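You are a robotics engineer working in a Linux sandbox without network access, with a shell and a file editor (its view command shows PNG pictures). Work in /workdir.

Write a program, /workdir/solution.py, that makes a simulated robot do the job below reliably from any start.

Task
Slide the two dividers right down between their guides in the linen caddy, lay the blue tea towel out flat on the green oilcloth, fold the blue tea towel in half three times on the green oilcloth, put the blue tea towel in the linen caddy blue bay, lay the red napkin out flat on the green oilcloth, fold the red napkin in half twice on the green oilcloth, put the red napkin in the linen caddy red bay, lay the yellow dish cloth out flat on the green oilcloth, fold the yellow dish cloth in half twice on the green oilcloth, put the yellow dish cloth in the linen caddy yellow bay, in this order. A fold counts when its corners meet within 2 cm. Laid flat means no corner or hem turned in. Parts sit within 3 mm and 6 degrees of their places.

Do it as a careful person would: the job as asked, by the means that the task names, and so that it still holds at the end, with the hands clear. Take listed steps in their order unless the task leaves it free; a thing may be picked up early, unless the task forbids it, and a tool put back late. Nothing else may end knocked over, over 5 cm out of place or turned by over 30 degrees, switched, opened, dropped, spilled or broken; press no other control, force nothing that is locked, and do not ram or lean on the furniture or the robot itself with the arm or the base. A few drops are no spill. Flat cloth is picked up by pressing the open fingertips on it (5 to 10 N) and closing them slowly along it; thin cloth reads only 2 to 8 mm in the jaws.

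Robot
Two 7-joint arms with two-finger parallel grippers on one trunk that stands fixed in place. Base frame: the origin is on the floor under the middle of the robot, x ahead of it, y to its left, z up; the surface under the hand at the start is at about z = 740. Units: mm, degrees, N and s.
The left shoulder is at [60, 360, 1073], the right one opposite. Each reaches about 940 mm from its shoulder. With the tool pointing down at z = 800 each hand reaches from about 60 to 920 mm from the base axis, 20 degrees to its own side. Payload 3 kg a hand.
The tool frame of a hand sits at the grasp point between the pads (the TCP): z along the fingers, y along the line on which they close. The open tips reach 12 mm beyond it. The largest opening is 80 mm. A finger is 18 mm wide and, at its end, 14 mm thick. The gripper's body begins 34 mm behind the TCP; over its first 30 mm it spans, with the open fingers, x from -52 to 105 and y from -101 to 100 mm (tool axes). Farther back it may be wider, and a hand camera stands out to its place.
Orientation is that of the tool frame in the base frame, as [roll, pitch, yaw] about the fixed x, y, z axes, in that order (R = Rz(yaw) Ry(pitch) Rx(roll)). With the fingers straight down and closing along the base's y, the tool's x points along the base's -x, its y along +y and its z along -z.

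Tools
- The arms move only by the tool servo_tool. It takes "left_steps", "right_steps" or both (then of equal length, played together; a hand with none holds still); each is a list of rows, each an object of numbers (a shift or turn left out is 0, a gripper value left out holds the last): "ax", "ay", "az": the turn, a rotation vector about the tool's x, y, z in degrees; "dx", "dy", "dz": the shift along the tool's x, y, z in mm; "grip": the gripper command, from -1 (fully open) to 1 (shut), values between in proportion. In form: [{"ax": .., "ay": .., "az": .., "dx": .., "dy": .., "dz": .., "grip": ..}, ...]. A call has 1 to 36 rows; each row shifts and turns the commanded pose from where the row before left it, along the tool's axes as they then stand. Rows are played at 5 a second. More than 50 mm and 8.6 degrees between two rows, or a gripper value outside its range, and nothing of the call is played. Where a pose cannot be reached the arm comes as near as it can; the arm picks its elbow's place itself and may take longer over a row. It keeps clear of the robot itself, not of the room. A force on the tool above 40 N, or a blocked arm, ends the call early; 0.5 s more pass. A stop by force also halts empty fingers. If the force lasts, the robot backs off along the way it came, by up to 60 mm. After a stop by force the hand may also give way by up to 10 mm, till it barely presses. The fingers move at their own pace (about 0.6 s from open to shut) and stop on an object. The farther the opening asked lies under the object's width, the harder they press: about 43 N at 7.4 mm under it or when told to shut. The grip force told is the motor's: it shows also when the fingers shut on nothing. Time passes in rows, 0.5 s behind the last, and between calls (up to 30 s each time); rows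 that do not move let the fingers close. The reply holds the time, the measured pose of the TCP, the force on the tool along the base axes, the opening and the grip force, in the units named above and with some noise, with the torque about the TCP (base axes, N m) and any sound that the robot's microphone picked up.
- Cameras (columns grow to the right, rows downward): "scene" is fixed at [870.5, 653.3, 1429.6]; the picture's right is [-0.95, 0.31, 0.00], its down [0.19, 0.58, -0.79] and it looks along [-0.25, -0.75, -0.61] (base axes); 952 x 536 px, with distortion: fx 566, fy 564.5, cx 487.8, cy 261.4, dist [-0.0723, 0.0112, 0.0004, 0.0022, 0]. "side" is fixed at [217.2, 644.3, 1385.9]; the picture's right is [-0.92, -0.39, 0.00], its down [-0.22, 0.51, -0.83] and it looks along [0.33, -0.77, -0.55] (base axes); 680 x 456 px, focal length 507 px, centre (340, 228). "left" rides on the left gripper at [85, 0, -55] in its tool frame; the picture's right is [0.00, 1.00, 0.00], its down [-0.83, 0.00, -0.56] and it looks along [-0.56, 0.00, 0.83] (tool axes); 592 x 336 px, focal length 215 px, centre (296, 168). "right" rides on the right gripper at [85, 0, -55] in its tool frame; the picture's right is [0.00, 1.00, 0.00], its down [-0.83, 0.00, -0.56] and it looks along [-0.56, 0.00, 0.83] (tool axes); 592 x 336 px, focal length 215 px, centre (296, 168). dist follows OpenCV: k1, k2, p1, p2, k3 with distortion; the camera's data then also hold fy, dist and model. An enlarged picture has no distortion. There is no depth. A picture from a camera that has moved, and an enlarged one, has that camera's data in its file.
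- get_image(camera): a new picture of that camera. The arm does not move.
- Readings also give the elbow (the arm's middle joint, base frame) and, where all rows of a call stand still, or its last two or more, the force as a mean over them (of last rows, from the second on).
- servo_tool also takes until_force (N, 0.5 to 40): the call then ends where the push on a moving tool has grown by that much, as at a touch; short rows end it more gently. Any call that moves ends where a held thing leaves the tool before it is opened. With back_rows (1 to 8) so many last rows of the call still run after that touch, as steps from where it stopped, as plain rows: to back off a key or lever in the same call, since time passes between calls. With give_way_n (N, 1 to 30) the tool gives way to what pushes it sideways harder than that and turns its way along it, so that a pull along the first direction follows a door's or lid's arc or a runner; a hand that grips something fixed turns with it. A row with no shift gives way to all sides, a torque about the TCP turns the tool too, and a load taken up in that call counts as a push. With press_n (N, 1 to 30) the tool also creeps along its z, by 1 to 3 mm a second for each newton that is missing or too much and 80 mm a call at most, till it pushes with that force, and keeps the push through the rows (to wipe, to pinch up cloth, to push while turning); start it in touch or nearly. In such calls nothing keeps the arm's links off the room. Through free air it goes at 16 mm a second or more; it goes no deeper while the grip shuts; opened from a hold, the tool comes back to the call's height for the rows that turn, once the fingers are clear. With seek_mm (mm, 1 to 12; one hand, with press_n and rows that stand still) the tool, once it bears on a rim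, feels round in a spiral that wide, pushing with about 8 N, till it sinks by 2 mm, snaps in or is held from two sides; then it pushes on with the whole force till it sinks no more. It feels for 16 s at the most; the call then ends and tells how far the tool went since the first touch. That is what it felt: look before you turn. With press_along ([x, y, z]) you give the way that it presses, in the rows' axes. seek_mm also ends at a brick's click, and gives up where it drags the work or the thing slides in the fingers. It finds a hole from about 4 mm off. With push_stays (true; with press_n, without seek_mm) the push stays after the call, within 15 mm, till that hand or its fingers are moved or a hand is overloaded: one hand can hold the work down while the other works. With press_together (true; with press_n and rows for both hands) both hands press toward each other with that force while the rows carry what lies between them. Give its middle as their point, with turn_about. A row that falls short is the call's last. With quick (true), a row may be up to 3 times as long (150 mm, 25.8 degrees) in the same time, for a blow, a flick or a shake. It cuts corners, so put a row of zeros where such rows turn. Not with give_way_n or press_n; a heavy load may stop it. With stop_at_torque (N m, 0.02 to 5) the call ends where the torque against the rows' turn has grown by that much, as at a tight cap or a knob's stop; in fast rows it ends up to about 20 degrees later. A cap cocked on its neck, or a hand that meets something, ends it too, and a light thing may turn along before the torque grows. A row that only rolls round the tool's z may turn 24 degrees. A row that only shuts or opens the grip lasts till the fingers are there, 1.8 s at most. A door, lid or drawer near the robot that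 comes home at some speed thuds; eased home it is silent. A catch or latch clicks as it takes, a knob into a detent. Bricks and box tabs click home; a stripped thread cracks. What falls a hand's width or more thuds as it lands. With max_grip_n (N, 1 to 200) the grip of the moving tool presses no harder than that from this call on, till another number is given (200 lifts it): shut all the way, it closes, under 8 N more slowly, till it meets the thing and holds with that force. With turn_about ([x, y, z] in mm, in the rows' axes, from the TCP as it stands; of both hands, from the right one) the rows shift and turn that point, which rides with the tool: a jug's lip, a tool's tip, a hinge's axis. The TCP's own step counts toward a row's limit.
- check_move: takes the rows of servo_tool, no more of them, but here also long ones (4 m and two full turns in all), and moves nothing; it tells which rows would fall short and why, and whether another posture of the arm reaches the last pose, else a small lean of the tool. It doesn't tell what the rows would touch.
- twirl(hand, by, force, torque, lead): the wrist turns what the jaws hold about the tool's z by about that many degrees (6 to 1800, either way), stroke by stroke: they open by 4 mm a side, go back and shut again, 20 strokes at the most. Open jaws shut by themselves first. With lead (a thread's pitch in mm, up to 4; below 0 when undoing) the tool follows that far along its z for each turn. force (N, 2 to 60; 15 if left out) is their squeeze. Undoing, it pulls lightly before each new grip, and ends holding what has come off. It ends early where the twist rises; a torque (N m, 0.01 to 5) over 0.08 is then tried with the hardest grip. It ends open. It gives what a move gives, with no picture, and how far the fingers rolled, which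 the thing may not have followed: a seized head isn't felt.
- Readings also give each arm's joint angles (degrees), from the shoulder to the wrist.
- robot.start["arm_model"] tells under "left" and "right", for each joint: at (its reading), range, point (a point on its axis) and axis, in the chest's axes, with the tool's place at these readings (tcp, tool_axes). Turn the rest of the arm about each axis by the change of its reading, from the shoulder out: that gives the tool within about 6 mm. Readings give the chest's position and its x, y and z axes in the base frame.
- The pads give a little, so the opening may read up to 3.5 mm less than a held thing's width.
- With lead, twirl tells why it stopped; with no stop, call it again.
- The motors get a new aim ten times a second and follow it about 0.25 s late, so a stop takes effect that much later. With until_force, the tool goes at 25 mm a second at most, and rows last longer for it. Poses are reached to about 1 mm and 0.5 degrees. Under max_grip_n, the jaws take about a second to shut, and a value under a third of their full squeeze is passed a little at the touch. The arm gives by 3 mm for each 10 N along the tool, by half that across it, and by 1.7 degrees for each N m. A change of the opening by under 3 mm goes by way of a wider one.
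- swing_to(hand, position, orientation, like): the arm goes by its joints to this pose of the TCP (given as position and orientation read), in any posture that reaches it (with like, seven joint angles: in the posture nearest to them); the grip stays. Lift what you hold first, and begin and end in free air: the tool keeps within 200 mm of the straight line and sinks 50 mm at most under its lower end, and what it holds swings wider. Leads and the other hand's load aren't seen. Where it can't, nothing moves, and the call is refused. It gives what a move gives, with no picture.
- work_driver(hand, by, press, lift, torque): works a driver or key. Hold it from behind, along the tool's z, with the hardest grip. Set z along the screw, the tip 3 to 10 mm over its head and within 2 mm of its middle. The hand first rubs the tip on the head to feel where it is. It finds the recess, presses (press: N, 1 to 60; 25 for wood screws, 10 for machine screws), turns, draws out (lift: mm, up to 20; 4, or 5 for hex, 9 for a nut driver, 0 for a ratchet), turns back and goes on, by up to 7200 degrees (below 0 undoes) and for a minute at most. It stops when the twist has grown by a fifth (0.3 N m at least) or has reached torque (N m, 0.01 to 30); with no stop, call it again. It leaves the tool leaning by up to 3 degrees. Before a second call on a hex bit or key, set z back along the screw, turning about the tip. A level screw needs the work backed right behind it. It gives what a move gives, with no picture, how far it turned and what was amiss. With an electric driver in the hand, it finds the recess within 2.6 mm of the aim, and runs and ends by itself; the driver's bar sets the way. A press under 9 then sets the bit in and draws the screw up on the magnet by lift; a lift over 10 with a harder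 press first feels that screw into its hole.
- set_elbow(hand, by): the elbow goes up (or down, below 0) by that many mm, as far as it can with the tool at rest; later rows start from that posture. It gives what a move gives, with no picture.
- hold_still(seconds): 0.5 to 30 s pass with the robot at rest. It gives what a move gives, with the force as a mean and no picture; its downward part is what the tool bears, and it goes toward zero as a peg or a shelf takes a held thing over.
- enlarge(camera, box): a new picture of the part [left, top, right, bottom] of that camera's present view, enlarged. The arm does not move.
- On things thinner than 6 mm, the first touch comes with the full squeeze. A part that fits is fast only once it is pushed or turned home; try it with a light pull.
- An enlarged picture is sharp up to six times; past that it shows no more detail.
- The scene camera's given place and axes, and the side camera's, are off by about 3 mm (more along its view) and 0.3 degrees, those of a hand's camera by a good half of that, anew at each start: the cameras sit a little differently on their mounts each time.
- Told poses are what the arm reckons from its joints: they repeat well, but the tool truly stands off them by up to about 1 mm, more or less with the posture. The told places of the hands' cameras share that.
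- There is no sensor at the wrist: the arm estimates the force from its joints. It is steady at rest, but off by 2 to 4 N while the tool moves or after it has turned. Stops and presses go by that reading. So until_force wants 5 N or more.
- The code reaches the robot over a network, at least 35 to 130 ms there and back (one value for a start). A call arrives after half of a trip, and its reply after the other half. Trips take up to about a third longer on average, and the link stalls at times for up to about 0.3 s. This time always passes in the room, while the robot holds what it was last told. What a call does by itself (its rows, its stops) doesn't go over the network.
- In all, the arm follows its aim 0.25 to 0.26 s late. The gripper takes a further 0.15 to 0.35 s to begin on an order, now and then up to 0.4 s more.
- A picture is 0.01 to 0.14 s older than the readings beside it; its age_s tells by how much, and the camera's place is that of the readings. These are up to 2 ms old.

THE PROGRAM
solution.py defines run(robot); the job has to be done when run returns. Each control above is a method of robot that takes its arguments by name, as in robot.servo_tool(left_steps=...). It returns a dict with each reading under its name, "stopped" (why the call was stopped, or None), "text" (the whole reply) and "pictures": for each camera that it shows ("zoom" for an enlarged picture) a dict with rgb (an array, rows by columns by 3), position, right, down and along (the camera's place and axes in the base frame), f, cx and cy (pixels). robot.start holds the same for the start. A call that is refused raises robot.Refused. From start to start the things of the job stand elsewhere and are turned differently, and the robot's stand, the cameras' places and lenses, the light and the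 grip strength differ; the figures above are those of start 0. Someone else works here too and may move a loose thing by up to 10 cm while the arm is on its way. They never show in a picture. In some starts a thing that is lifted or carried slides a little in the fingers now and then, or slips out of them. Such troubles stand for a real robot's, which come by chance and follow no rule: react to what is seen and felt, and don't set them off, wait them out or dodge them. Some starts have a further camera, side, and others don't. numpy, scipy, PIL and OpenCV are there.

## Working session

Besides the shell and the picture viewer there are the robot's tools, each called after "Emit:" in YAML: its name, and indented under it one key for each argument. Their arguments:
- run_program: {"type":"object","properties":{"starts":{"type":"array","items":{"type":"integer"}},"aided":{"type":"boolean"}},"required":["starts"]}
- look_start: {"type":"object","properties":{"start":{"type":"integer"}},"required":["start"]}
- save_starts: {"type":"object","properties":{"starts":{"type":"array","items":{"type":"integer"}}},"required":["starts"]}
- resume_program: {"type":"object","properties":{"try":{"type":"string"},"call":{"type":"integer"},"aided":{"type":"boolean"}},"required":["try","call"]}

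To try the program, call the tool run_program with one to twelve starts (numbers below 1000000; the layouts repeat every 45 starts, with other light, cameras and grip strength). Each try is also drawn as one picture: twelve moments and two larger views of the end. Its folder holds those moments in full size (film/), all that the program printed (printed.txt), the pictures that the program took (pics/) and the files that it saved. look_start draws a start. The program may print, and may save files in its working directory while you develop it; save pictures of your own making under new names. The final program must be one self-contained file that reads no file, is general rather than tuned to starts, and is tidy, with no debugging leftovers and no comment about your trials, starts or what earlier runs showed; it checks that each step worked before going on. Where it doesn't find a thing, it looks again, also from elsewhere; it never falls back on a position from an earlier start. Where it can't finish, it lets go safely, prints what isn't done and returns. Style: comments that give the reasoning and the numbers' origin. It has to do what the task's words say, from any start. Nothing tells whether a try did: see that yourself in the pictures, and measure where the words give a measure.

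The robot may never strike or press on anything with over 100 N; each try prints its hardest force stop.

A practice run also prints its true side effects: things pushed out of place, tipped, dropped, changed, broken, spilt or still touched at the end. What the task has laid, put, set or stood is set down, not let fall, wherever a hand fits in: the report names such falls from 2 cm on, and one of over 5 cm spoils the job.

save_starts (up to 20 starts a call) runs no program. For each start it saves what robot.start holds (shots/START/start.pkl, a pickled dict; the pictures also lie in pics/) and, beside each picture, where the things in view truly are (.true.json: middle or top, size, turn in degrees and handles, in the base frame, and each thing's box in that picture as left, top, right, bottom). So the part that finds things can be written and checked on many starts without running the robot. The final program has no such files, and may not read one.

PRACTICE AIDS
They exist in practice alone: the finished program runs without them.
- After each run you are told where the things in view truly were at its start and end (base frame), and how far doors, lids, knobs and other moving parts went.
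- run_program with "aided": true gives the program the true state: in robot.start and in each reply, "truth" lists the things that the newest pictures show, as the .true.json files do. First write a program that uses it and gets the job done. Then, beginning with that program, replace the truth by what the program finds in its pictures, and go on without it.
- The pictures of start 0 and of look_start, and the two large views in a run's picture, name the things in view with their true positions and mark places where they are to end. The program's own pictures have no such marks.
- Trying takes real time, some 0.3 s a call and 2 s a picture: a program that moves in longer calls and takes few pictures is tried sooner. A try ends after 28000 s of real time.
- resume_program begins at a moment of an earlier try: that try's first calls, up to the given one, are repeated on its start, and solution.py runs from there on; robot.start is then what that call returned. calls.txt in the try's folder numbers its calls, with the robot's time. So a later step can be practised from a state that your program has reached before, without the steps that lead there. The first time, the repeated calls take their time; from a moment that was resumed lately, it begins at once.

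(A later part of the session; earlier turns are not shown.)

```bash
cd /workdir && cat src/55_pinch.py src/60_spread.py
```

```text
# ---------------------------------------------------------------------------------------------
# Taking hold of cloth, and letting go of it
# ---------------------------------------------------------------------------------------------

# stance: with the open tips just over the cloth; jaws: their opening; sense: +1 or -1 for the
# side, across the yaw, of the finger that is on the cloth's inner side.
Grasp = namedtuple("Grasp", "stance jaws sense cost")


def inner_way(stance, sense):
    return sense * left_of(toward(stance.yaw))


def skimming(stance, gap, clearance):
    """The stance at the height where its lowest finger tip clears the table by so much."""
    tips = stance.carry([[x, y, 12] for x in (-7, 7) for y in (-gap / 2 - 11, gap / 2 + 11)])
    return stance.moved(UP * (TABLE + clearance - tips[:, 2].min()))


class Pincher:
    """A pinch draws the cloth between the finger tips up into a loop. Cloth keeps a sharp crease,
    so the loop is undone as it was made, by pressing the tips down and opening them."""

    def __init__(self, bench):
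        self.bench, self.arms = bench, bench.arms

    def grasps(self, hand, hold, sight, thickness=LAYER):
        """The ways in which a hand can pinch a hold, the easiest first."""
        easy = heading(outward(hand, hold.xy)) - SIDE[hand] * 35
        found = []
        for off in (0, 20, -20, 40, -40, 60, -60):
            way = turned(hold.inward, off)
            centre = hold.xy + hold.inward * (hold.tail + hold.jaws / 2)
            if abs(off) > hold.slack or sight.room(centre + np.outer((-1, 0, 1), way * (hold.jaws / 2 + 7))) < 13:
                continue
            for sense in (1, -1):
                yaw = wrap(heading(way) - 90 * sense, easy)
                for pitch in (0, 10, -10, 20, -20):
                    stance = skimming(Stance(at(centre, TOUCH), yaw, pitch * toward(yaw)), hold.jaws, thickness)
                    if self.bench.fits(hand, stance) and self.bench.fits(hand, stance.moved(way * hold.jaws / 2)):
                        found.append(Grasp(stance, hold.jaws, sense, abs(off) / 25 + abs(yaw - easy) / 90 + abs(pitch) / 12))
                        break
        return sorted(found, key=lambda grasp: grasp.cost)

    def bear_down(self, touching, gap, press):
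        """Presses at these stances, and leaves the hands' aim there. The arms give like springs,
        so their lag behind the aim tells the force; the joints' own estimate of it, and with that
        the tool's press mode, is erratic where a forearm stands upright."""
        aims = each(touching, lambda stance: stance.moved(-UP * GIVE * press))
        stopped = self.arms.play({hand: [aim] * 2 for hand, aim in aims.items()}, gap)
        now = self.arms.stances(aims)
        lacking = {hand: GIVE * press - (0.0 if stopped else now[hand].spot[2] - aims[hand].spot[2]) for hand in aims}
        say('bear', [f'z{now[h].spot[2] - 752:.1f} lack{lacking[h]:.1f} f{self.arms.force(h)[2]}' for h in aims])   #DBG
        if max(map(abs, lacking.values())) > 0.3 * GIVE * press:
            self.arms.play({hand: [now[hand].moved(-UP * lacking[hand])] for hand in aims}, gap)

    def work_jaws(self, senses, start, gaps, draw=0.0):
        """Changes the opening from `start` through `gaps` while pressing. The hands shift so that
        the inner fingers stand still, or else go outward by `draw` in all; if those moved inward,
        two hands would pull the cloth out of each other's jaws."""
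        now = self.arms.stances(senses)
        shifts = (start - np.array(gaps)) / 2 - np.linspace(0, draw, len(gaps))
        return self.arms.play({hand: [now[hand].moved(inner_way(now[hand], sense) * shift) for shift in shifts]
                               for hand, sense in senses.items()}, gaps)

    def close(self, grasps, jaws, press):
        """Closes slowly at first, while the cloth begins to buckle."""
        self.bear_down(each(grasps, lambda grasp: grasp.stance), jaws, press)
        stopped = self.work_jaws(each(grasps, lambda grasp: grasp.sense), jaws,
                                 jaws * vec(0.92, 0.84, 0.76, 0.68, 0.59, 0.5, 0.39, 0.25, 0, 0))
        if stopped:
            self.arms.grip(grasps, [0, 0])
        say('pinch', jaws, [f"{h[0]} z{self.arms.stance(h).spot[2] - 752:.1f} g{self.arms.gap(h)} f{self.arms.force(h)[2]}" for h in grasps])   #DBG

    def undo(self, grasps, jaws, draw=10.0):
        """Eases the jaws, presses and opens them, which draws the loops out flat, and rises."""
        self.bear_down(each(self.arms.stances(grasps), lambda stance: skimming(stance, 8, LAYER)), 8, 9)
        self.work_jaws(each(grasps, lambda grasp: grasp.sense), 8, np.interp(range(7 + int(draw / 10)), (-1, 5), (8, jaws)), draw)
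        self.arms.move(each(self.arms.stances(grasps), lambda stance: stance.moved(UP * 25)), speed=120, gap=jaws)

    def holding(self, hand):
        return 0.9 < self.arms.gap(hand) < 25

    def approach(self, grasps, jaws):
        """The last stretch slants outward, so that a hem that stands up is laid out and not in."""
        low = each(grasps, lambda grasp: grasp.stance.moved(UP * 4))
        near = each(grasps, lambda grasp: grasp.stance.moved(at(inner_way(grasp.stance, grasp.sense) * 10, 26)))
        over = {hand: eased_reach(hand, stance.level(self.bench.CRUISE)) for hand, stance in near.items()}
        self.arms.follow(self.arms.route([(over, 550), (near, 350), (low, 80)]), jaws)

    def pinch(self, grasps, press=10):
        """Takes hold, and returns the opening that it began with. Shut on nothing, the jaws read
        0; at 6 mm or more, the cloth stands edgewise between them and will not bear a pull."""
        jaws = max(grasp.jaws for grasp in grasps.values())
        self.approach(grasps, jaws)
        self.close(grasps, jaws, press)
        first = [self.arms.gap(h) for h in grasps]                                          #DBG
        jammed = [hand for hand in grasps if self.arms.gap(hand) > 6]
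        if jammed:
            self.arms.follow({hand: [self.arms.stance(hand).moved(UP * 5)] * 4 for hand in jammed})
        second = [self.arms.gap(h) for h in grasps]                                         #DBG
        again = {hand: grasp._replace(stance=grasp.stance.moved(inner_way(grasp.stance, grasp.sense) * 6))
                 for hand, grasp in grasps.items() if not self.holding(hand)}
        if again:
            self.arms.move(each(self.arms.stances(again), lambda stance: stance.moved(UP * 25)), speed=150)
            self.arms.follow(self.arms.route([(each(again, lambda grasp: grasp.stance.moved(UP * rise)), 120)
                                              for rise in (25, 25, 25, 4)]), jaws + 10)
            self.close(again, jaws + 10, press + 2)
        rec('pinch', jaws=jaws, first=first, second=second, last=[self.arms.gap(h) for h in grasps])   #DBG
        if not all(map(self.holding, grasps)):
            raise Trouble("the pinch missed")
        return jaws

    def let_go(self):
        """Ends a move that went wrong: what is still held is lowered onto the oilcloth first."""
        for hand in HANDS:
            stance = self.arms.stance(hand)
            if self.holding(hand) and stance.spot[2] > TOUCH + 30:
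                try:
                    if self.holding(OTHER[hand]):
                        self.arms.grip([OTHER[hand]], [44])
                    self.arms.move({OTHER[hand]: self.bench.aside(OTHER[hand])}, speed=300)
                    goal = self.bench.middle + (0, SIDE[hand] * 40)
                    over = eased_reach(hand, Stance(at(goal, max(stance.spot[2], TOUCH + 200)), -SIDE[hand] * 30))
                    self.arms.move({hand: over}, {hand: eased_reach(hand, Stance(at(goal, TOUCH + 40), over.yaw))}, speed=250)
                except Trouble as trouble:
                    say('LETGO', trouble)                                                   #DBG
                    continue
        self.arms.grip(HANDS, [44])

    # ----- both hands side by side

    def abreast(self, yaws, x, z, width, lean=0.0):
        """Both hands side by side over the oilcloth, their cameras outward. Next to the caddy
        the right hand leans, which lifts its camera over the rim."""
        stances = {}
        for hand in HANDS:
            # Right of the oilcloth is the caddy; on its left the other cloths may reach onto it.
            y = self.bench.middle[1] - 8 + SIDE[hand] * width / 2
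            aslant = -12.0 * np.clip((self.bench.caddy_edge + 135 - y) / 15, 0, 1)
            stances[hand] = Stance(vec(x, y, z), yaws[hand], (lean, aslant))
            if span_of(hand, stances[hand]) > STRETCHED - 12:
                stances[hand] = eased_reach(hand, stances[hand])
        return stances

    def leaning_back(self, place, least):
        """Near the robot the fingers have to lean back, and the hands' bodies then hang lower.
        place(degrees) gives the stances; they are raised as far as the table and the caddy ask."""
        spare = np.interp(place(0)["right"].spot[2], (TOUCH + 40, TOUCH + 150), (10, 60))
        back = next((back for back in range(least, 44, 3) if span_of("right", place(back)["right"]) > FOLDED + spare), 44)
        rim = np.vstack([stance.carry(HAND_RIM) for stance in place(back).values()])
        rise = max(0.0, (self.bench.floor_under(rim) - rim[:, 2]).max())
        return each(place(back), lambda stance: stance.moved(UP * rise))

    def over_edge(self, place, top, skim, hanging, least):
        """The legs that lower a hanging hem behind the table's near edge and draw it over that:
        set down from above, a curled corner would be tucked under, but so it arrives level and is
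        stroked open. place(x, z, degrees) gives the stances."""
        return [(self.leaning_back(lambda back: place(self.bench.table_edge + x, z, back), least), 220)
                for x, z in ((-28, top), (-28, top - 55), (20, max(skim + 10, top - 130)),
                             (max(70, hanging / 2), skim), (hanging + 17, skim))]

    @staticmethod
    def wheeled(start, goal, share):
        """Between two places of both hands, turning about their middle so that they keep apart."""
        stances = {hand: start[hand].blend(goal[hand], share) for hand in HANDS}
        old, new = (ends["left"].xy - ends["right"].xy for ends in (start, goal))
        line = toward(heading(old) + wrap(heading(new) - heading(old)) * share)
        line *= np.interp(share, (0, 1), (np.linalg.norm(old), np.linalg.norm(new)))
        middle = (stances["left"].xy + stances["right"].xy) / 2
        return {hand: eased_reach(hand, stance.moved(middle + SIDE[hand] * line / 2 - stance.xy))
                for hand, stance in stances.items()}


# ---------------------------------------------------------------------------------------------
# Laying a cloth out flat
# ---------------------------------------------------------------------------------------------

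class Spreader(Pincher):
    """Cloth is always trailed toward the outer finger. The other way, it would turn over about
    the pinch, and the held hem would end rolled in."""

    def __init__(self, bench):
        super().__init__(bench)
        self.chance = np.random.default_rng(0)      # varies the choice when one keeps failing
        self.last_holds = []
        self.last_way = -1.0                        # the sign of x in which the cloth was last trailed

    def release(self, grasps, jaws, scooped, draw=10.0):
        self.arms.move(each(self.arms.stances(grasps), lambda stance: skimming(stance, 0, 9)), speed=80)
        if scooped:
            self.arms.grip(grasps, [jaws])
        else:
            self.undo(grasps, jaws, draw)

    # ----- with one hand

    def drape(self, cloth, sight, hands=HANDS, noise=0.2):
        """Lifts the cloth by one tip and trails it across the oilcloth: that draws it out, with a
        corner at the trailing end, and gives two hands room to work."""
        choices = []
        for vertex, hand in itertools.product(sight.vertices, hands):
            # Off the oilcloth, only the side of a heap that faces it is known to be free.
            beyond = max(0.0, vertex.xy[1] - max(sight.ring[:, 1].mean() + 30, self.bench.middle[1] + self.bench.half[1]))
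            for grasp in self.grasps(hand, tip_hold(vertex), sight)[:1]:
                worth = 2 * squareness(vertex) - vertex.angle / 90 - 0.3 * grasp.cost - beyond / 5
                choices.append((worth + self.chance.normal(0, noise), hand, grasp))
        if not choices or max(choice[0] for choice in choices) < -4:
            depth = ndimage.distance_transform_edt(sight.mask)
            inside = sight.grid.xy[np.unravel_index(depth.argmax(), depth.shape)]
            choices = [(-grasp.cost, hand, grasp) for hand in hands for angle in (0, 90)
                       for grasp in self.grasps(hand, Hold(inside, toward(angle), 40, -25, 50), sight)[:1]]
        if not choices:
            raise Trouble(f"the {cloth.name} is out of reach")
        _, hand, grasp = max(choices, key=lambda choice: choice[0])
        dbg_draw({hand: grasp}, 'drape')                                                    #DBG
        self.arms.move({OTHER[hand]: self.bench.aside(OTHER[hand])}, speed=550)
        jaws = self.pinch({hand: grasp})
        drop = 0.9 * math.hypot(cloth.length, cloth.width) - 25
        start = self.bench.middle + (90, SIDE[hand] * 175)
        end = self.bench.middle + (-70, -SIDE[hand] * 105)
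        yaw = wrap(heading(start - end) - 90 * grasp.sense, heading(outward(hand, end)) - SIDE[hand] * 35)
        yaw = heading(outward(hand, end)) + SIDE[hand] * np.clip(roll_of(hand, Stance(at(end, TOUCH), yaw)), -150, 75)
        self.arms.glide({hand: eased_reach(hand, self.arms.stance(hand).level(TABLE + 0.9 * drop), 20)}, 1.4)
        for spot, seconds in ((at(start, TABLE + drop), 1.6), (at(end, TOUCH + 25), 2.2)):
            self.arms.glide({hand: eased_reach(hand, Stance(spot, yaw), 20)}, seconds)
        self.release({hand: grasp}, jaws, False)
        self.last_holds = []

    # ----- with two hands

    @staticmethod
    def hanging_yaws(stances):
        """The yaws that keep both holds untwisted once the hands are abreast, as far as the hands'
        bodies allow, and how many degrees are left over."""
        twist = wrap(90 - heading(stances["left"].xy - stances["right"].xy))
        wanted = {hand: SIDE[hand] * (stance.yaw + twist) for hand, stance in stances.items()}
        least = 45 if dist(stances["left"].xy, stances["right"].xy) > 240 else 70
        yaws = {hand: float(np.clip(yaw, -180 + least, -least)) for hand, yaw in wanted.items()}
        return ({hand: SIDE[hand] * yaws[hand] for hand in HANDS},
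                sum(abs(yaws[hand] - wanted[hand]) for hand in HANDS))

    def workable(self, grasps):
        """Whether the arms stay apart on the way to these grasps, in them and on the way up."""
        down = each(grasps, lambda grasp: grasp.stance)
        shut = each(grasps, lambda grasp: grasp.stance.moved(inner_way(grasp.stance, grasp.sense) * grasp.jaws / 2))
        if min(room_between(down), room_between(shut)) < 24:
            return False
        aloft = self.abreast(self.hanging_yaws(shut)[0], self.bench.middle[0], TOUCH + 300,
                             dist(shut["left"].xy, shut["right"].xy))
        ways = [{hand: self.bench.lookout(hand).blend(down[hand].level(self.bench.CRUISE), share) for hand in HANDS}
                for share in (0.5, 0.75)] + [self.wheeled(shut, aloft, share) for share in (0.33, 0.66, 1)]
        return min(map(room_between, ways)) > 14

    def choose(self, pairs, sight, noise):
        """The best pair that the hands can take, with their grasps, or None."""
        best, best_worth = None, 0.0
        ranked = sorted(((pair.worth + self.chance.normal(0, noise), pair) for pair in pairs), key=lambda p: -p[0])
        for worth, pair in ranked[:14]:
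            if worth < best_worth:
                break
            choices = []
            for left, right in (pair.holds, pair.holds[::-1]):
                twist = abs(wrap(90 - heading(left.xy - right.xy)))
                if twist < 115:
                    for both in itertools.product(self.grasps("left", left, sight)[:7], self.grasps("right", right, sight)[:7]):
                        # Abreast, the hands face each other: their outer fingers must be on one side.
                        if both[0].sense != both[1].sense:
                            grasps = dict(zip(HANDS, both))
                            wring = self.hanging_yaws(each(grasps, lambda grasp: grasp.stance))[1]
                            choices.append((worth - 0.02 * (both[0].cost + both[1].cost + twist / 60 + wring / 30), grasps))
            for worth, grasps in sorted(choices, key=lambda choice: -choice[0])[:14]:
                if worth > best_worth and self.workable(grasps):
                    best, best_worth = (pair, grasps), worth
        return best

    def spread(self, cloth, pair, grasps, turn_over=False):
        """Lifts the cloth by two holds, pulls it taut and trails it onto the oilcloth."""
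        middle, half = self.bench.middle, self.bench.half
        jaws = self.pinch(grasps)
        held = self.arms.stances()
        yaws = self.hanging_yaws(held)[0]
        way = grasps["right"].sense * (-1 if turn_over else 1)
        width = dist(held["left"].xy, held["right"].xy)
        taken = jaws + max(hold.tail for hold in pair.holds)

        def hanging_length():
            if pair.hem:
                return cloth.length + cloth.width - pair.hem - taken
            # The wider the holds are apart, the nearer they are to a diagonal, and the less hangs.
            return float(np.clip(cloth.length + cloth.width - width - 2 * taken + 20, 0.72 * cloth.width, cloth.length))

        up = {hand: eased_reach(hand, stance.moved(UP * 110)) for hand, stance in held.items()}
        self.arms.glide(up, 0.8)
        top = TOUCH + hanging_length() + 45
        aloft = self.abreast(yaws, middle[0] + 20, top, width - 4)
        self.arms.trace(lambda share: self.wheeled(up, aloft, share), 1.8)
        # The hands part till the cloth pulls back, and no farther than the oilcloth has room for.
        widest = min(pair.hem + 5 if pair.hem else math.hypot(cloth.length, cloth.width), 2 * half[1] - 60)
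        if widest > width:
            taut = self.abreast(yaws, middle[0] + 20, top, widest)
            self.arms.play(self.arms.route([(taut, 40)]), until_force=6)
        say('taut', [self.arms.gap(h) for h in HANDS], round(dist(*[s.xy for s in self.arms.stances().values()])))   #DBG
        if not all(map(self.holding, HANDS)):
            raise Trouble("the cloth slipped out")
        width = dist(*[stance.xy for stance in self.arms.stances().values()]) - 3
        length = hanging_length()
        top, skim = TOUCH + length + 15, TOUCH + 48

        def placed(x, z):
            return self.leaning_back(lambda back: self.abreast(yaws, x, z, width, -back), 0)

        if way > 0:
            # The stand may reach 25 mm over the oilcloth's far edge.
            last = middle[0] + min(half[0] - 60 - taken, (length - taken) / 2 - 12)
            legs = self.over_edge(lambda x, z, back: self.abreast(yaws, x, z, width, -back), top + 20, skim, min(length, 250), 0)
            self.arms.glide(legs[0][0], 1.6)
            self.arms.follow(self.arms.route(legs[1:] + [(placed(last, skim), 150)]))
        else:
            # With no edge to draw it over, the hem meets the table at a shallow angle and is drawn on.
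            last = max(middle[0] - (length - taken) / 2, middle[0] - half[0] + taken + 40)
            first = min(last + length + 55, middle[0] + half[0] + 10)
            self.arms.glide(self.abreast(yaws, first, top, width), 1.3)
            self.arms.trace(lambda share: placed(first + (last - first) * share,
                                                 np.interp(share, (0, 0.22, 1), (top, top - 42, skim))), 1.8)
        # Between the hands the held hem hangs about 35 mm. They come down backward, which lays it
        # outward, and then draw out the slack that this has left behind them.
        back = -20 if turn_over else opt('back', 5, 20, 35)
        self.arms.glide(placed(last - way * back, TOUCH + 9), 0.8)
        self.last_holds, self.last_way = [stance.xy for stance in self.arms.stances().values()], way
        D.opt.update(way=way, laid=own(cloth.name))                                         #DBG
        self.release(grasps, jaws, turn_over or max(hold.tail for hold in pair.holds) < 0, back + 28)

    # ----- smoothing

    def brush(self, sight, strokes):
        """One finger pins the cloth at the stroke's start. The other, which a lean of 3.5 degrees
        keeps just clear of it, opens outward and lays down what stands up or is turned in."""
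        for start, end in sorted(strokes, key=lambda stroke: -stroke[1][1]):
            way, jaws = unit(end - start), min(dist(start, end), 76.0)
            choices = [(grasp.cost + 0.5 * (SIDE[hand] * (end[1] - self.bench.middle[1]) < 0), hand, grasp) for hand in HANDS
                       for grasp in self.grasps(hand, Hold(start - 14 * way, -way, 20, -jaws, jaws), sight)]
            if choices:
                _, hand, grasp = min(choices, key=lambda choice: choice[0])
                inner = inner_way(grasp.stance, grasp.sense)
                shut = skimming(Stance(at(start + 14 * inner, TOUCH), grasp.stance.yaw, grasp.stance.lean - 3.5 * inner), 0, LAYER)
                over = {hand: eased_reach(hand, shut.level(self.bench.CRUISE - 30)), OTHER[hand]: self.bench.aside(OTHER[hand])}
                self.arms.follow(self.arms.route([(over, 550), ({hand: shut.moved(UP * 25)}, 300), ({hand: shut.moved(UP * 3)}, 100)]), 0)
                self.bear_down({hand: shut}, 0, 6)
                self.work_jaws({hand: grasp.sense}, 0, np.r_[np.linspace(0, jaws, int(jaws / 7) + 2)[1:], jaws, jaws])
                self.arms.move({hand: eased_reach(hand, self.arms.stance(hand).moved(UP * 60))}, speed=250)

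    @staticmethod
    def flaws(cloth, frame):
        """The strokes that would lay down what is missing from the outline, with how much that is.
        A flap reaches as far in from its crease as the outline misses."""
        found = []
        for corner, missing in zip(frame.corners, frame.missing(frame.corners)):
            if missing > 8:
                way = unit(corner - frame.centre)
                found.append((missing, corner - way * (2 * missing + 14), corner + way * 4))
        wanted = (cloth.length, cloth.width) if frame.lengths[0] > frame.lengths[1] else (cloth.width, cloth.length)
        for side, normal in enumerate(frame.normals):
            depth, point = frame.dent(side)
            if depth > 10:
                found.append((depth, point - normal * (2 * depth + 14), point + normal * 4))
            # A side that is too short has a hem turned in, or standing, at one of its ends.
            short = wanted[side % 2] - frame.lengths[side]
            if short > 15:
                for end, way in zip(frame.along(side, (0, 1)), (-left_of(normal), left_of(normal))):
                    found.append((short, end - way * (short + 14) - normal * 16, end + way * (short + 4) - normal * 16))
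        return found

    @staticmethod
    def side_pairs(cloth, frame, last_holds):
        """For a cloth that lies nearly open: its sides, the soundest first."""
        missing = frame.missing(frame.corners)
        pairs = []
        for side, normal in enumerate(frame.normals):
            hem = min(cloth.length, cloth.width, key=lambda size: abs(size - frame.lengths[side]))
            if hem != cloth.length:
                continue
            ends = missing[[side, (side + 1) % 4]]
            holds = []
            for corner, gone, way in zip(frame.along(side, (0, 1)), ends, (left_of(normal), -left_of(normal))):
                point = corner + way * (13 + 1.3 * max(0.0, gone - 8))
                while frame.missing([point])[0] > 1 and dist(point, corner) < 150:
                    point = point - normal * 2
                holds.append(Hold(point, -normal, 0, TAIL, JAWS))
            worth = 1.3 + 0.1 * abs(normal[0]) - 0.008 * (ends.sum() + frame.dent(side)[0])
            # What the last pinches left is best mended by letting it hang from the opposite side.
            if last_holds:
                worth -= 0.2 * unit(np.mean(last_holds, axis=0) - frame.centre) @ normal
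            pairs.append(Pair(worth, holds, hem))
        return pairs

    def lay_flat(self, cloth, rounds=30):
        """Returns the frame of the cloth once it lies flat on the oilcloth."""
        brushed, relaid, best_share, stuck = 0, 0, 0.0, 0
        self.last_holds = []
        for _ in range(rounds):
            try:
                sight = self.bench.look(cloth)
                if sight is None or (np.abs(sight.ring - self.bench.middle) > self.bench.half).any(-1).mean() > 0.5:
                    self.fetch(cloth)
                    continue
                share = sight.area / (cloth.length * cloth.width)
                stuck = 0 if share > min(best_share + 0.05, 0.75) else stuck + 1
                best_share = max(share, best_share)
                pairs = pairs_of(sight.ring, sight.vertices, cloth, self.last_holds)
                turn_over = False
                if share > 0.75:
                    frame = Frame(sight.ring)
                    flaws = self.flaws(cloth, frame)
                    lengthwise = cloth.length == cloth.width or frame.lengths[0] > frame.lengths[1]
                    worst = max([0.0] + [flaw[0] for flaw in flaws])
                    dbg_frame(frame, flaws)                                                 #DBG
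                    if worst < (12 if brushed else 1) and lengthwise and frame.skew < 26 and share > 0.94:
                        dbg_draw({}, 'FLAT'); closeup(self.bench, sight, 'c')               #DBG
                        return sight
                    if flaws and not brushed and worst < 45 and lengthwise:
                        brushed += 1
                        dbg_draw({}, 'brush', flaws); closeup(self.bench, sight, 'c')       #DBG
                        self.brush(sight, [flaw[1:] for flaw in flaws])
                        continue
                    # What neither brushing nor trailing opens is tucked under; it has to come on top.
                    relaid += brushed
                    turn_over = relaid == 3
                    relaid %= 3
                    pairs = self.side_pairs(cloth, frame, self.last_holds) + [pair._replace(worth=pair.worth - 0.3) for pair in pairs]
                brushed = 0
                choice = self.choose(pairs, sight, 0.02 + 0.03 * stuck) if stuck < 4 and share > 0.28 or stuck == 1 else None
                if choice:
                    dbg_draw(choice[1], f"{'F' if turn_over else 'A' if choice[0].hem else 'D'}{choice[0].worth:.2f}")   #DBG
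                    self.spread(cloth, *choice, turn_over)
                else:
                    self.drape(cloth, sight, noise=0.2 + 0.2 * stuck)
                    best_share = 0.0
            except Trouble as trouble:
                say('TROUBLE', trouble); D.opt['trouble'] = str(trouble)[:60]               #DBG
                self.let_go()
                self.last_holds = []
        raise Trouble(f"the {cloth.name} could not be laid flat")

    def fetch(self, cloth):
        """Finds a cloth that lies beside the oilcloth, and drapes it over that."""
        middle, half = self.bench.middle, self.bench.half
        places = [middle + offset for offset in ((40, half[1] + 90), (-90, half[1] + 160), (200, half[1] + 140), (half[0] + 60, 0))]
        for _ in range(8):
            place = places.pop(0)
            hand = "left" if place[1] > -60 else "right"
            self.arms.move({OTHER[hand]: self.bench.aside(OTHER[hand]), hand: eased_reach(hand, viewpoint(place, 450, 0, 20))}, gap=80)
            sight = self.bench.see(cloth, [hand], place, TABLE + 8)
            if sight and dist(sight.ring.mean(0), place) < 60:
                return self.drape(cloth, sight, [hand])
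            if sight:
                places.insert(0, sight.ring.mean(0))
            if not places:
                break
        raise Trouble(f"the {cloth.name} was not found")
```

```bash
cd /workdir && cat src/65_fold.py dev/dbg.py dev/e17.py dev/e18.py; cat src/40_shape.py
```

```text
# ---------------------------------------------------------------------------------------------
# Folding, and putting away
# ---------------------------------------------------------------------------------------------

# Where a crease is pinched: the middle between the hands, the heading from the right hand to the
# left one, their distance, and how far their fingers lean toward each other.
Span = namedtuple("Span", "centre line width splay")
FAR, LEFT, NEAR, RIGHT = range(4)


def facing(span, z, back=0.0):
    """Both hands on a crease, their cameras outward; the fingers lean `back` across it."""
    way = toward(span.line)
    return {hand: Stance(at(span.centre + SIDE[hand] * way * span.width / 2, z), span.line - 180 * (hand == "left"),
                         back * left_of(way) - SIDE[hand] * way * span.splay) for hand in HANDS}


class Folder(Pincher):
    """The first fold is made by pinching its crease and lifting till the halves hang side by side:
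    so they come out even by themselves. Such a pinch loses the lower layers of a folded cloth, so
    the later folds are made by scooping up one end and turning it over like a page."""

    # ----- the first fold

    def crease(self, frame, sides, jaws):
        """The best way to pinch the line from the middle of one of these sides to the opposite one.
        Upright fingers slip least, so they lean only as far as the wrists need room."""
        found = []
        for side, splay in itertools.product(sides, (-12, -7, 0, 4, 7, 10, 14)):
            ends = [frame.along(k, [0.5])[0] - frame.normals[k] * 17 for k in (side, (side + 2) % 4)]
            for left, right in (ends, ends[::-1]):
                span = Span((left + right) / 2, wrap(heading(left - right), 90), dist(left, right), splay)
                stances = each(facing(span, TOUCH), lambda stance: skimming(stance, jaws, LAYER))
                room = room_between(stances)
                if room > 5 and all(self.bench.fits(hand, stance) for hand, stance in stances.items()):
                    found.append((min(room, 12) - 0.7 * abs(splay) - 0.05 * abs(span.line - 90), span, stances))
        if not found:
            raise Trouble("the crease is out of reach")
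        return max(found, key=lambda way: way[0])[1:]

    def take_up(self, stances, jaws):
        grasps = each(stances, lambda stance: Grasp(stance, jaws, 0, 0))
        dbg_draw(grasps, 'M')                                                               #DBG
        middle = (stances["left"].xy + stances["right"].xy) / 2
        wide = each(stances, lambda stance: stance.moved(unit(stance.xy - middle) * 40).level(self.bench.CRUISE + 40))
        start = self.arms.stances()
        self.arms.trace(lambda share: self.wheeled(start, wide, share), 1.6, jaws)
        self.arms.follow(self.arms.route([(each(stances, lambda stance: stance.moved(UP * rise)), speed)
                                          for rise, speed in ((26, 300), (4, 80))]), jaws)
        self.close(grasps, jaws, 10)
        D.opt['gaps'] = [self.arms.gap(h) for h in stances]; D.opt['shut'] = own(D.last[1].name)   #DBG
        if not all(map(self.holding, stances)):
            self.undo(grasps, jaws)
            return False
        return True

    def draw_on(self, span, hanging, end):
        """Lifts what the hands hold, lowers its hems behind the table's edge and trails it on
        till its middle lies at `end`."""
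        top = TOUCH + hanging + 22
        self.arms.glide(facing(span, top), 0.8 + hanging / 200)
        D.opt.update(up=own(D.last[1].name), upgap=[self.arms.gap(h) for h in HANDS])       #DBG
        square = span._replace(line=90.0)
        legs = self.over_edge(lambda x, z, back: facing(square._replace(centre=vec(x, end[1])), z, back), top, TOUCH + 34, hanging, 18)
        brink, back = vec(self.bench.table_edge - 28, end[1]), -legs.pop(0)[0]["right"].lean[0]
        self.arms.trace(lambda share: facing(span._replace(centre=span.centre + (brink - span.centre) * share,
                                                           line=span.line + (90 - span.line) * share), top, back * share),
                        1.5 + abs(90 - span.line) / 60)
        legs.append((facing(square._replace(centre=end + (hanging / 2, 0)), TOUCH + 18, 18), 130))
        self.arms.follow(self.arms.route(legs))
        D.opt['laid'] = own(D.last[1].name)                                                 #DBG
        if not all(map(self.holding, HANDS)):
            raise Trouble("the cloth slipped out")

    def halve(self, cloth, frame):
        """Halves the cloth's width, and leaves it as a strip that runs from left to right."""
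        jaws = 46
        sides = [k for k in (FAR, LEFT) if frame.lengths[k] < 1.15 * cloth.width]
        span, stances = self.crease(frame, sides, jaws)
        if not self.take_up(stances, jaws):
            return False
        self.draw_on(span, cloth.width / 2 - (jaws / 2 - 5), self.bench.middle + (-10, -15 if cloth.folds == 3 else 0))
        self.arms.grip(HANDS, [60])
        self.arms.move(each(self.arms.stances(), lambda stance: stance.moved(UP * 60)), speed=150)
        return True

    # ----- the later folds

    def scoop(self, frame, bite, layers):
        """Takes all layers at the middle of the left side with the right hand. The outer finger is
        set on the table beside them and the inner one on top; the hand leans so that both bear."""
        thickness, jaws, out = layers * LAYER, bite + 12, frame.normals[LEFT]
        centre = frame.along(LEFT, [0.5])[0] - out * (bite - jaws / 2)
        lean = -out * math.degrees(math.atan(0.6 * thickness / (jaws + 14)))
        stance = skimming(Stance(at(centre, TOUCH), heading(out) - 90, lean), jaws, 0.4 * thickness)
        grasps = {"right": Grasp(stance, jaws, -1, 0)}
        dbg_draw(grasps, 'P')                                                               #DBG
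        self.arms.move({"left": self.bench.aside("left")}, speed=550)
        self.approach(each(grasps, lambda grasp: grasp._replace(stance=stance.moved(UP * 0.6 * thickness))), jaws)
        self.close(grasps, jaws, 10)
        D.opt['gaps'] = [self.arms.gap('right')]; D.opt['shut'] = own(D.last[1].name); prof(self.bench)   #DBG
        if not self.holding("right"):
            self.arms.move({"right": self.arms.stance("right").moved(UP * 40)}, speed=150)
        return self.holding("right")

    def turn_page(self, frame, layers):
        """Carries the left end over to the right one, on a way flatter than a circle so that the
        lower half stays down. Let go, the part in the jaws springs out and covers the rest."""
        bite = opt('bite', *BITES[layers])
        if not self.scoop(frame, bite, layers):
            return False
        held, out = self.arms.stance("right"), frame.normals[RIGHT]
        spot = frame.along(RIGHT, [0.5])[0] - out * (bite - SHORT[layers])
        end = self.over_caddy(Stance(at(spot, TOUCH + 2 * layers * LAYER + 3), heading(-out) - 90))
        height = 0.35 * dist(held.xy, end.xy)
        self.arms.trace(lambda share: {"right": held.blend(end, (1 - math.cos(math.pi * share)) / 2)
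                                       .moved(UP * height * math.sin(math.pi * share))}, 3.0)
        D.opt['laid'] = own(D.last[1].name); prof(self.bench)                               #DBG
        if not self.holding("right"):
            raise Trouble("the cloth slipped out")
        self.arms.grip(["right"], [40])
        D.opt['turned'] = own(D.last[1].name); prof(self.bench)                             #DBG
        self.arms.move({"right": end.moved(UP * 60)}, speed=150)
        return True

    def over_caddy(self, stance):
        """Leans the right hand till its body clears the caddy."""
        leaning = (Stance(stance.spot, stance.yaw, (0, -lean)) for lean in range(0, 16, 2))
        return next((stance for stance in leaning if self.bench.fits("right", stance.moved(-UP * 3))), stance)

    def fold(self, cloth, sight, first=0):
        """Makes all folds, and returns the sight of the bundle."""
        for count in range(first, cloth.folds):
            area = sight.area
            for _ in range(3):
                frame = Frame(sight.ring)
                D.frame = frame; before = own(cloth.name)                                   #DBG
                done = self.turn_page(frame, 2 ** count) if count else self.halve(cloth, frame)
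                o = dict(D.opt)                                                             #DBG
                sight = self.bench.look(cloth)
                if sight is None:
                    raise Trouble(f"the {cloth.name} was lost from sight")
                dbg_fold(self.bench, cloth, sight, frame, 2 ** count, o, before, area)      #DBG
                if done:
                    break
            if not 0.4 < sight.area / area < 0.64:
                dbg_draw({}, 'bad')                                                         #DBG
                raise Trouble(f"a fold of the {cloth.name} came out uneven")
        return sight

    # ----- putting away

    def stow(self, cloth, sight):
        """Takes the bundle by its last crease, which holds all layers, and trails it into its bay."""
        hand, (bay, _, room) = "right", self.bench.bays[cloth.colour]
        frame, layers = Frame(sight.ring), 2 ** cloth.folds
        length, bite = frame.lengths[[FAR, NEAR]].mean(), opt('bite', *BITES['stow'])
        D.frame = frame; before = own(cloth.name)                                           #DBG
        if not self.scoop(frame, bite, layers):
            raise Trouble("the pinch missed")
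        hanging = length - bite
        high = self.bench.HIGH_EDGE + 12 + hanging + 20
        self.arms.glide({hand: self.arms.stance(hand).level(high)}, 1.4)
        sideshot(self.bench, hand, hanging); D.opt['up'] = own(cloth.name); D.opt['upgap'] = self.arms.gap(hand)   #DBG
        # The hand starts over the bay's end that is nearer to the caddy's middle.
        way = -1 if bay[0] < self.bench.middle[0] else 1
        last = bay[0] + way * (hanging - length / 2 + 8)
        first = bay[0] - way * (room / 2 + 29)

        def placed(x, z):
            return {hand: eased_reach(hand, Stance(vec(x, bay[1], z), -90 * way))}

        self.arms.glide(placed(first, high), 2.2)
        top, low = TABLE + 30 + 12 + hanging, TOUCH + 6 + layers * LAYER + 10
        self.arms.glide(placed(first, top), 0.6)
        self.arms.trace(lambda share: placed(first + (last - first) * share, np.interp(share, (0, 0.35, 1), (top, top - 12, low))), 2.0)
        D.opt['laid'] = own(cloth.name); prof(self.bench)                                   #DBG
        self.arms.grip([hand], [40])
        self.arms.move({hand: eased_reach(hand, self.arms.stance(hand).level(self.bench.CRUISE + 20))}, speed=200)
        dbg_stow(self.bench, cloth, bay, before)                                            #DBG

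BITES = {2: (40,), 4: (44,), 'stow': (44,)}; SHORT = {2: 8, 4: 12}
import os, re, time, json, pickle, traceback
np.set_printoptions(precision=1,suppress=True,linewidth=200)
class D:
    truth=None; t0=time.time(); k=0; t=0; n=0; log=None; opt={}; last=None; frame=None
    start=int((re.findall(r'start(\d+)',os.getcwd()) or [0])[-1]); rng=np.random.default_rng([start,int((re.findall(r'runs/(\d+)',os.getcwd()) or [0])[-1])])
def say(*a):
    if D.log is None: D.log=open('log.txt','w',buffering=1)
    print(f'[{D.n} t={D.t:.0f} r={time.time()-D.t0:.0f}]',*a,file=D.log)
def rec(kind,**k):
    with open('rec.jsonl','a') as f: f.write(json.dumps(dict(kind=kind,call=D.n,t=D.t,pic=D.k,**k),default=lambda x:np.asarray(x).tolist())+'\n')
def opt(key,*values):
    D.opt[key]=values[D.rng.integers(len(values))]; return D.opt[key]
def dbg_call(arms,tool,reply):
    D.n+=1; D.t=reply.get('time_s',D.t)
    if 'truth' in reply: D.truth=reply['truth']
    s=reply.get('stopped')
    if s and 'as much as' not in s: say('STOP',tool,re.sub(r'stopped in |; the comm.*|\(the readings.*','',s)[:110],*[np.round(reply.get(h+k)).astype(int).tolist() for h in HANDS for k in ('_position','_joint angles')])
    if tool=='servo_tool':
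        for k,v in reply.items():
            if 'short' in k or 'sound' in k or 'heard' in k: say('NOTE',k,str(v)[:160])
def thing(name):
    t=[t for t in D.truth or [] if t['name']==name]; return t[0] if t else None
def own(name):
    t=thing(name); return np.zeros((0,3)) if t is None else np.array(t['own_corners'])
def tell(name):
    t=thing(name)
    return '' if t is None else f"own {[[int(x) for x in c] for c in t['own_corners']]} open {t['lies_open']} top {t['top_z']}".replace(', ',',')
def snap(tag,rgb):
    D.k+=1; cv2.imwrite(f'v{D.k:03d}_{tag}.jpg',np.ascontiguousarray(rgb[:,:,::-1]),[cv2.IMWRITE_JPEG_QUALITY,90])
def dbg_sight(bench,cloth,sight,plans):
    D.last=(bench,cloth,sight,plans,thing(cloth.name)); D.frame=None; share=sight.area/cloth.length/cloth.width
    say('look',D.k+1,f'{share:.2f}',tell(cloth.name)); rec('look',name=cloth.colour,share=share,truth=thing(cloth.name),opt=D.opt); D.opt={}
def dbg_frame(frame,flaws):
    D.frame=frame; rec('frame',lengths=frame.lengths,corners=frame.corners,missing=frame.missing(frame.corners),dents=[frame.dent(k)[0] for k in range(4)],skew=frame.skew,flaws=len(flaws))
def dbg_draw(grasps,text,strokes=()):
    bench,cloth,s,plans,truth=D.last; g=s.grid; im=plans[0].copy(); px=lambda q:tuple(int(x) for x in g.cells(q[:2])[::-1]); D.opt['act']=text
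    cv2.polylines(im,[np.int32([px(q) for q in s.ring])],True,(255,255,0),1)
    if D.frame is not None: cv2.polylines(im,[np.int32([px(q) for q in D.frame.corners])],True,(255,255,255),1)
    else:
        for v in s.vertices: cv2.putText(im,f'{v.angle:.0f}',px(v.xy-inward(v)*16+vec(5,-10)),0,0.6,(255,255,255) if squareness(v)<0.5 else (0,255,0),1+(squareness(v)>0.5))
    for c in truth['own_corners'] if truth else []: cv2.circle(im,px(c),5,(0,255,255) if c[2]<747 else (255,128,0),-1)
    for h,p in grasps.items():
        p=getattr(p,'stance',p); d=left_of(toward(p.yaw)); cv2.line(im,px(p.xy-d*20),px(p.xy+d*20),(255,0,255) if h=='left' else (255,0,0),4)
    for f in strokes: cv2.arrowedLine(im,px(f[-2]),px(f[-1]),(0,255,0),2)
    cv2.putText(im,f'{s.area/cloth.length/cloth.width:.2f} {text}',(150,26),0,0.9,(255,255,255),2); snap('look',im)
    pickle.dump(dict(plans=[cv2.imencode('.jpg',p,[1,95])[1] for p in plans],ring=s.ring,origin=g.origin,truth=truth,O=bench.middle,name=cloth.name),open(f'look{D.k:03d}.pkl','wb'))
def closeup(b,sight,tag):
    lo,hi=sight.ring.min(0)-15,sight.ring.max(0)+15
    for h in HANDS: snap(tag,b.zoom(h,[[x,y,745] for x in (lo[0],hi[0]) for y in (lo[1],hi[1])]).rgb)
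def tipshot(b,hands):
    for h in hands: snap('t',b.arms.call('enlarge',camera=h,box=[146,120,446,290])['pictures']['zoom']['rgb'])
def errs(c): return [round(x) for x in sorted(dist(c[i,:2],c[j,:2]) for i,j in itertools.combinations(range(4),2))] if len(c) else []
def sideshot(b,hand,hanging):
    p=b.arms.stance(hand).spot; snap('s',b.zoom(OTHER[hand],[p+(x,y,z) for x in (-70,70) for y in (-70,70) for z in (0,-hanging-30)]).rgb)
def dbg_fold(b,cloth,sight,F,layers,o,before,a0):
    G=Frame(sight.ring); D.frame=G; closeup(b,sight,'f'); c=own(cloth.name)
    rec('fold',name=cloth.colour,layers=layers,opt=o,before=before,after=c,errs=errs(c),l0=F.lengths,l1=G.lengths,c0=F.corners,c1=G.corners,ratio=sight.area/a0,missing=G.missing(G.corners),top=thing(cloth.name)['top_z'])
    say('fold',layers,errs(c),round(sight.area/a0,2))
def dbg_stow(b,cloth,bay,before):
    o=dict(D.opt); b.arms.move({'right':eased_reach('right',viewpoint(bay,260,0,20))},gap=80)
    snap('b',b.zoom('right',[[bay[0]+x,bay[1]+y,750] for x in (-110,110) for y in (-110,110)]).rgb); c=own(cloth.name)
    rec('stow',name=cloth.colour,opt=o,before=before,after=c,errs0=errs(before),errs=errs(c),bay=bay,truth=thing(cloth.name)); say('stow',errs(before),errs(c))
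def prof(b,h='right'): snap('t',b.arms.call('enlarge',camera=h,box=[116,90,476,295])['pictures']['zoom']['rgb'])
def stash(b,sp,cloth):
    a=b.arms; b.withdraw(); s=b.see(cloth)
    if s is None: return
    c=s.grid.xy[s.mask].mean(0); a.move({'left':b.aside('left')}); s=Stance(at(c,760)); g={'right':Grasp(s,80,0,0)}; sp.approach(g,80); sp.close(g,80,8)
    q=b.bays[cloth.colour][0]; E=lambda z:{'right':eased_reach('right',Stance(at(q,z)))}; a.move({'right':s.level(1080)},E(1080),E(850)); a.grip(['right'],[80])
def main(robot):
    b=Bench(robot); a=b.arms; sp=Spreader(b); fo=Folder(b); D.truth=robot.start.get('truth'); D.scene=robot.get_image(camera='scene')['pictures']['scene']; b.find_oilcloth(); b.caddy_edge=b.middle[1]-252; b.table_edge=b.middle[0]-215
    a.call('get_image',camera='scene'); b.stand=np.mean([t['centre'][:2] for t in D.truth if t['name']=='divider'],0); say('oil',b.middle,b.half,b.white)
    C=b.middle+(83,-355); b.bays={'blue':(C+(-178,0),142),'yellow':(C+(-18,0),158),'red':(C+(160,0),178)}
    D.scoop=D.start%2; D.jaws=(44,56)[D.start//2%2]
    for cloth in CLOTHS[FIRST:]:
        t0=D.t
        try:
            if D.t>TMAX: break
            sight=sp.lay_flat(cloth,11); rec('flat',name=cloth.colour,dt=D.t-t0)
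            fo.stow(cloth,fo.fold(cloth,sight))
        except Trouble as e:
            say('GIVEUP',e); rec('giveup',name=cloth.colour,why=str(e),opt=D.opt)
            try: sp.let_go(); stash(b,sp,cloth)
            except Trouble as e: say('STASH',e); sp.let_go()
    b.withdraw()
FIRST=0; TMAX=800
def run(robot):
    try: main(robot)
    except Exception: say(traceback.format_exc())
def main(robot):
    b=Bench(robot); a=b.arms; sp=Spreader(b); fo=Folder(b); D.truth=robot.start.get('truth'); b.middle=vec(*O); b.half=vec(200,235); b.stand=b.middle+(300,-60); b.table_edge=b.middle[0]-215
    b.white={'left':vec(-0.22,-0.22),'right':vec(-0.27,-0.2)}
    C=b.middle+(83,-355); b.bays={'blue':Bay(C+(-178,0),vec(1,0),134),'yellow':Bay(C+(-18,0),vec(1,0),150),'red':Bay(C+(160,0),vec(1,0),170)}; D.scoop=0; D.jaws=44
    body(b,a,sp,fo)
def run(robot):
    try: main(robot)
    except Exception: say(traceback.format_exc())
O=(571,-90)
def one(b,fo,cloth,count,way,alone=False,turn=0,insets=(11,19)):
    s=b.look(cloth); F=Frame(s.ring); D.frame=F; before=own(cloth.name)
    fo.halve(cloth,F,count,[np.argmax(np.dot(F.normals,way))],(0,0) if alone else insets,alone,turn); o=dict(D.opt); t=b.look(cloth); dbg_fold(b,cloth,t,F,2**count,o,before,s.area); return t
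# ---------------------------------------------------------------------------------------------
# What the outline of a cloth tells
# ---------------------------------------------------------------------------------------------

# ways: the directions of its two edges, away from it; runs: how far each stays straight;
# blunt: how far the outline stays behind the point where those edges would meet.
Vertex = namedtuple("Vertex", "xy angle ways runs blunt index")


def evenly(ring):
    """A closed outline, lightly smoothed, with a point at every millimetre."""
    ring = ndimage.gaussian_filter1d(ring, 1.2, axis=0, mode="wrap")
    ring = np.vstack([ring, ring[:1]])
    way = np.r_[0, np.cumsum(np.linalg.norm(np.diff(ring, axis=0), axis=1))]
    steps = np.arange(0, way[-1], 1.0)
    return np.stack([np.interp(steps, way, ring[:, 0]), np.interp(steps, way, ring[:, 1])], -1)


def line_through(points):
    """The middle of the points and their direction, from the first toward the last."""
    middle = points.mean(0)
    way = np.linalg.svd(points - middle, full_matrices=False)[2][0]
    return middle, way * np.sign(way @ (points[-1] - points[0]) + 1e-9)


def straight_run(points):
    """How many of the points keep close to their chord; a hem waves by 2 to 3 mm."""
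    for count in range(16, len(points), 4):
        chord = unit(points[count] - points[0])
        if np.abs((points[:count] - points[0]) @ left_of(chord)).max() > 2.5 + 0.012 * count:
            return count - 4
    return len(points)


def vertices_of(ring):
    """The convex corners of an anticlockwise outline."""
    ahead, behind = np.roll(ring, -16, 0) - ring, ring - np.roll(ring, 16, 0)
    turn = wrap(np.degrees(np.arctan2(*ahead.T[::-1]) - np.arctan2(*behind.T[::-1])))
    found = []
    for index in np.flatnonzero((turn > 28) & (turn == ndimage.maximum_filter1d(turn, 33, mode="wrap"))):
        lines, runs = [], []
        for sense in (1, -1):
            points = ring[(index + sense * np.arange(6, min(520, len(ring) // 2))) % len(ring)]
            run = straight_run(points)
            lines.append(line_through(points[:int(np.clip(run - 6, 12, 70))]))
            runs.append(run + 3)
        (p, u), (q, v) = lines
        angle = math.degrees(math.acos(np.clip(u @ v, -1, 1)))
        meet = p + u * ((q - p) @ left_of(v)) / (u @ left_of(v)) if 25 < angle < 165 else ring[index]
        blunt = np.linalg.norm(ring[np.arange(index - 12, index + 13) % len(ring)] - meet, axis=1).min()
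        found.append(Vertex(meet if blunt < 6 else ring[index], angle, (u, v), runs, blunt, index))
    return found


def inward(vertex):
    """The bisector, into the cloth; the first edge runs anticlockwise, with the cloth on its left."""
    return toward(heading(vertex.ways[0]) + vertex.angle / 2)


def squareness(vertex):
    """From 0 to 1: how much this looks like one of the cloth's own corners, lying free."""
    return float(np.clip(1.6 - abs(vertex.angle - 90) / 9, 0, 1) * np.clip(2.0 - vertex.blunt / 4, 0, 1)
                 * np.clip((min(vertex.runs) - 12) / 36, 0, 1))


# A place to pinch: a point of the outline, the way from it into the cloth, by how many degrees
# the jaws may close off that way, how far in the outer finger's face is set, and their opening.
Hold = namedtuple("Hold", "xy inward slack tail jaws")
JAWS = 44.0                                 # a narrower pinch misses, a wider one leaves a longer crease
TAIL = 12.0                                 # nearly all of the outer finger's tip is on the cloth
# Two places to spread a cloth by; hem: the length of the side whose ends they are, if they are.
Pair = namedtuple("Pair", "worth holds hem")


def tip_hold(vertex):
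    return Hold(vertex.xy, inward(vertex), 60, TAIL, JAWS)


def hem_hold(ring, vertex, edge, way, along=13.0):
    """Across an edge that leaves a vertex by `way`; a whole finger's width lies on the cloth."""
    point = ring[np.linalg.norm(ring - vertex.xy - way * along, axis=1).argmin()]
    return Hold(point, left_of(way) * (1, -1)[edge], 20, TAIL, JAWS)


def pairs_of(ring, vertices, cloth, last_holds):
    """The pairs worth trying. Hung from two neighbouring corners, a cloth falls open. Hung from a
    corner and any other point, it lies folded once, along a line through that corner, and one of
    that corner's hems then shows in full in the outline, with a right angle at its other end.
    So the best bet is a straight edge as long as a side that ends in a right angle. The edge
    between the last holds is a fold, and what trailed farthest behind them is a corner."""
    behind = {v.index: 0.0 for v in vertices}
    if len(last_holds) == 2:
        depths = [abs((v.xy - last_holds[0]) @ left_of(unit(last_holds[1] - last_holds[0]))) for v in vertices]
        behind = {v.index: depth / max(max(depths), 100.0) for v, depth in zip(vertices, depths)}
    pairs = []
    for u, v in itertools.permutations(vertices, 2):
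        length, way = dist(u.xy, v.xy), unit(v.xy - u.xy)
        if length < 170:
            continue
        stretch = ring[np.arange(u.index + 30, u.index + max((v.index - u.index) % len(ring) - 30, 31)) % len(ring)]
        straight = np.clip(2.0 - np.abs((stretch - u.xy) @ left_of(way)).max() / (8 + 0.03 * length), 0, 1)
        side = cloth.width if length < 1.05 * cloth.width else cloth.length
        square = sorted([squareness(u) * (u.ways[0] @ way > 0.95), squareness(v) * (v.ways[1] @ way < -0.95)])
        trailing = max(behind[u.index], behind[v.index])
        stale = len(last_holds) == 2 and trailing < 0.3
        if straight > 0 and length < 1.05 * side and not stale:
            whole = length > 0.84 * side
            sure = min(1.0, 0.2 + 0.55 * square[1] + 0.15 * square[0] + 0.4 * trailing ** 2) * straight
            gain = (1.0 if whole else 0.85 * length / side) * (1.0 if side == cloth.length else 0.8)
            holds = [hem_hold(ring, end, edge, sense * way) if end.angle > 72 and whole else tip_hold(end)
                     for edge, (end, sense) in enumerate(((u, 1), (v, -1)))]
            pairs.append(Pair(0.3 + 0.7 * sure * gain, holds, side if whole else None))
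        if u.index < v.index:
            # Held by opposite corners, a square lies doubled with no corner free to take.
            doubles = cloth.length == cloth.width and length > 1.25 * cloth.width
            worth = 0.2 + 0.08 * (squareness(u) + squareness(v)) + 0.2 * length / cloth.length + 0.1 * trailing
            pairs.append(Pair(worth - 0.2 * doubles - 0.3 * stale, [tip_hold(u), tip_hold(v)], None))
    for u, v in itertools.permutations(vertices, 2):
        for edge in (0, 1):
            if squareness(u) > 0.4 and u.runs[edge] > 85 and dist(u.xy, v.xy) > 1.15 * cloth.width:
                pairs.append(Pair(0.48 + 0.05 * squareness(v), [hem_hold(ring, u, edge, u.ways[edge], 70), tip_hold(v)], None))
    return pairs


class Frame:
    """The four straight sides that an outline would have without its dents. Corner k lies
    between the sides k - 1 and k; side 0 is the far one, then come left, near and right."""

    def __init__(self, ring):
        centre, size, angle = cv2.minAreaRect(ring.astype(np.float32))
        self.ring = ring
        self.normals, self.offsets = [], []
        for side in range(4):
            normal = toward(wrap(angle, 0, 90) + 90 * side)
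            depth, along = ((ring - centre) @ np.array([normal, left_of(normal)]).T).T
            chosen = (depth > 0.5 * depth.max()) & (np.abs(along) < 0.8 * along.max())
            slope, offset = 0.0, depth.max()
            for slack in (12, 6, 3, 3):
                if chosen.sum() > 12:
                    slope, offset = np.polyfit(along[chosen], depth[chosen], 1)
                chosen &= depth > offset + slope * along - slack
            self.normals.append(unit(normal - slope * left_of(normal)))
            self.offsets.append(self.normals[-1] @ (centre + offset * normal))
        self.corners = np.array([np.linalg.solve([self.normals[k - 1], self.normals[k]],
                                                 [self.offsets[k - 1], self.offsets[k]]) for k in range(4)])
        self.centre = self.corners.mean(0)
        self.lengths = np.linalg.norm(np.roll(self.corners, -1, 0) - self.corners, axis=1)

    def missing(self, points):
        """How far the outline stays inside these points of the frame."""
        contour = self.ring.astype(np.float32)
        return np.array([max(0.0, -cv2.pointPolygonTest(contour, tuple(map(float, p)), True)) for p in points])

    def along(self, side, shares):
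        first, second = self.corners[side], self.corners[(side + 1) % 4]
        return first + np.outer(shares, second - first)

    def dent(self, side):
        """The deepest dent in a side, away from its corners, and where it is."""
        points = self.along(side, np.linspace(0.15, 0.85, 15))
        depths = self.missing(points)
        return depths.max(), points[depths.argmax()]

    @property
    def skew(self):
        return abs(dist(*self.corners[::2]) - dist(*self.corners[1::2]))
```

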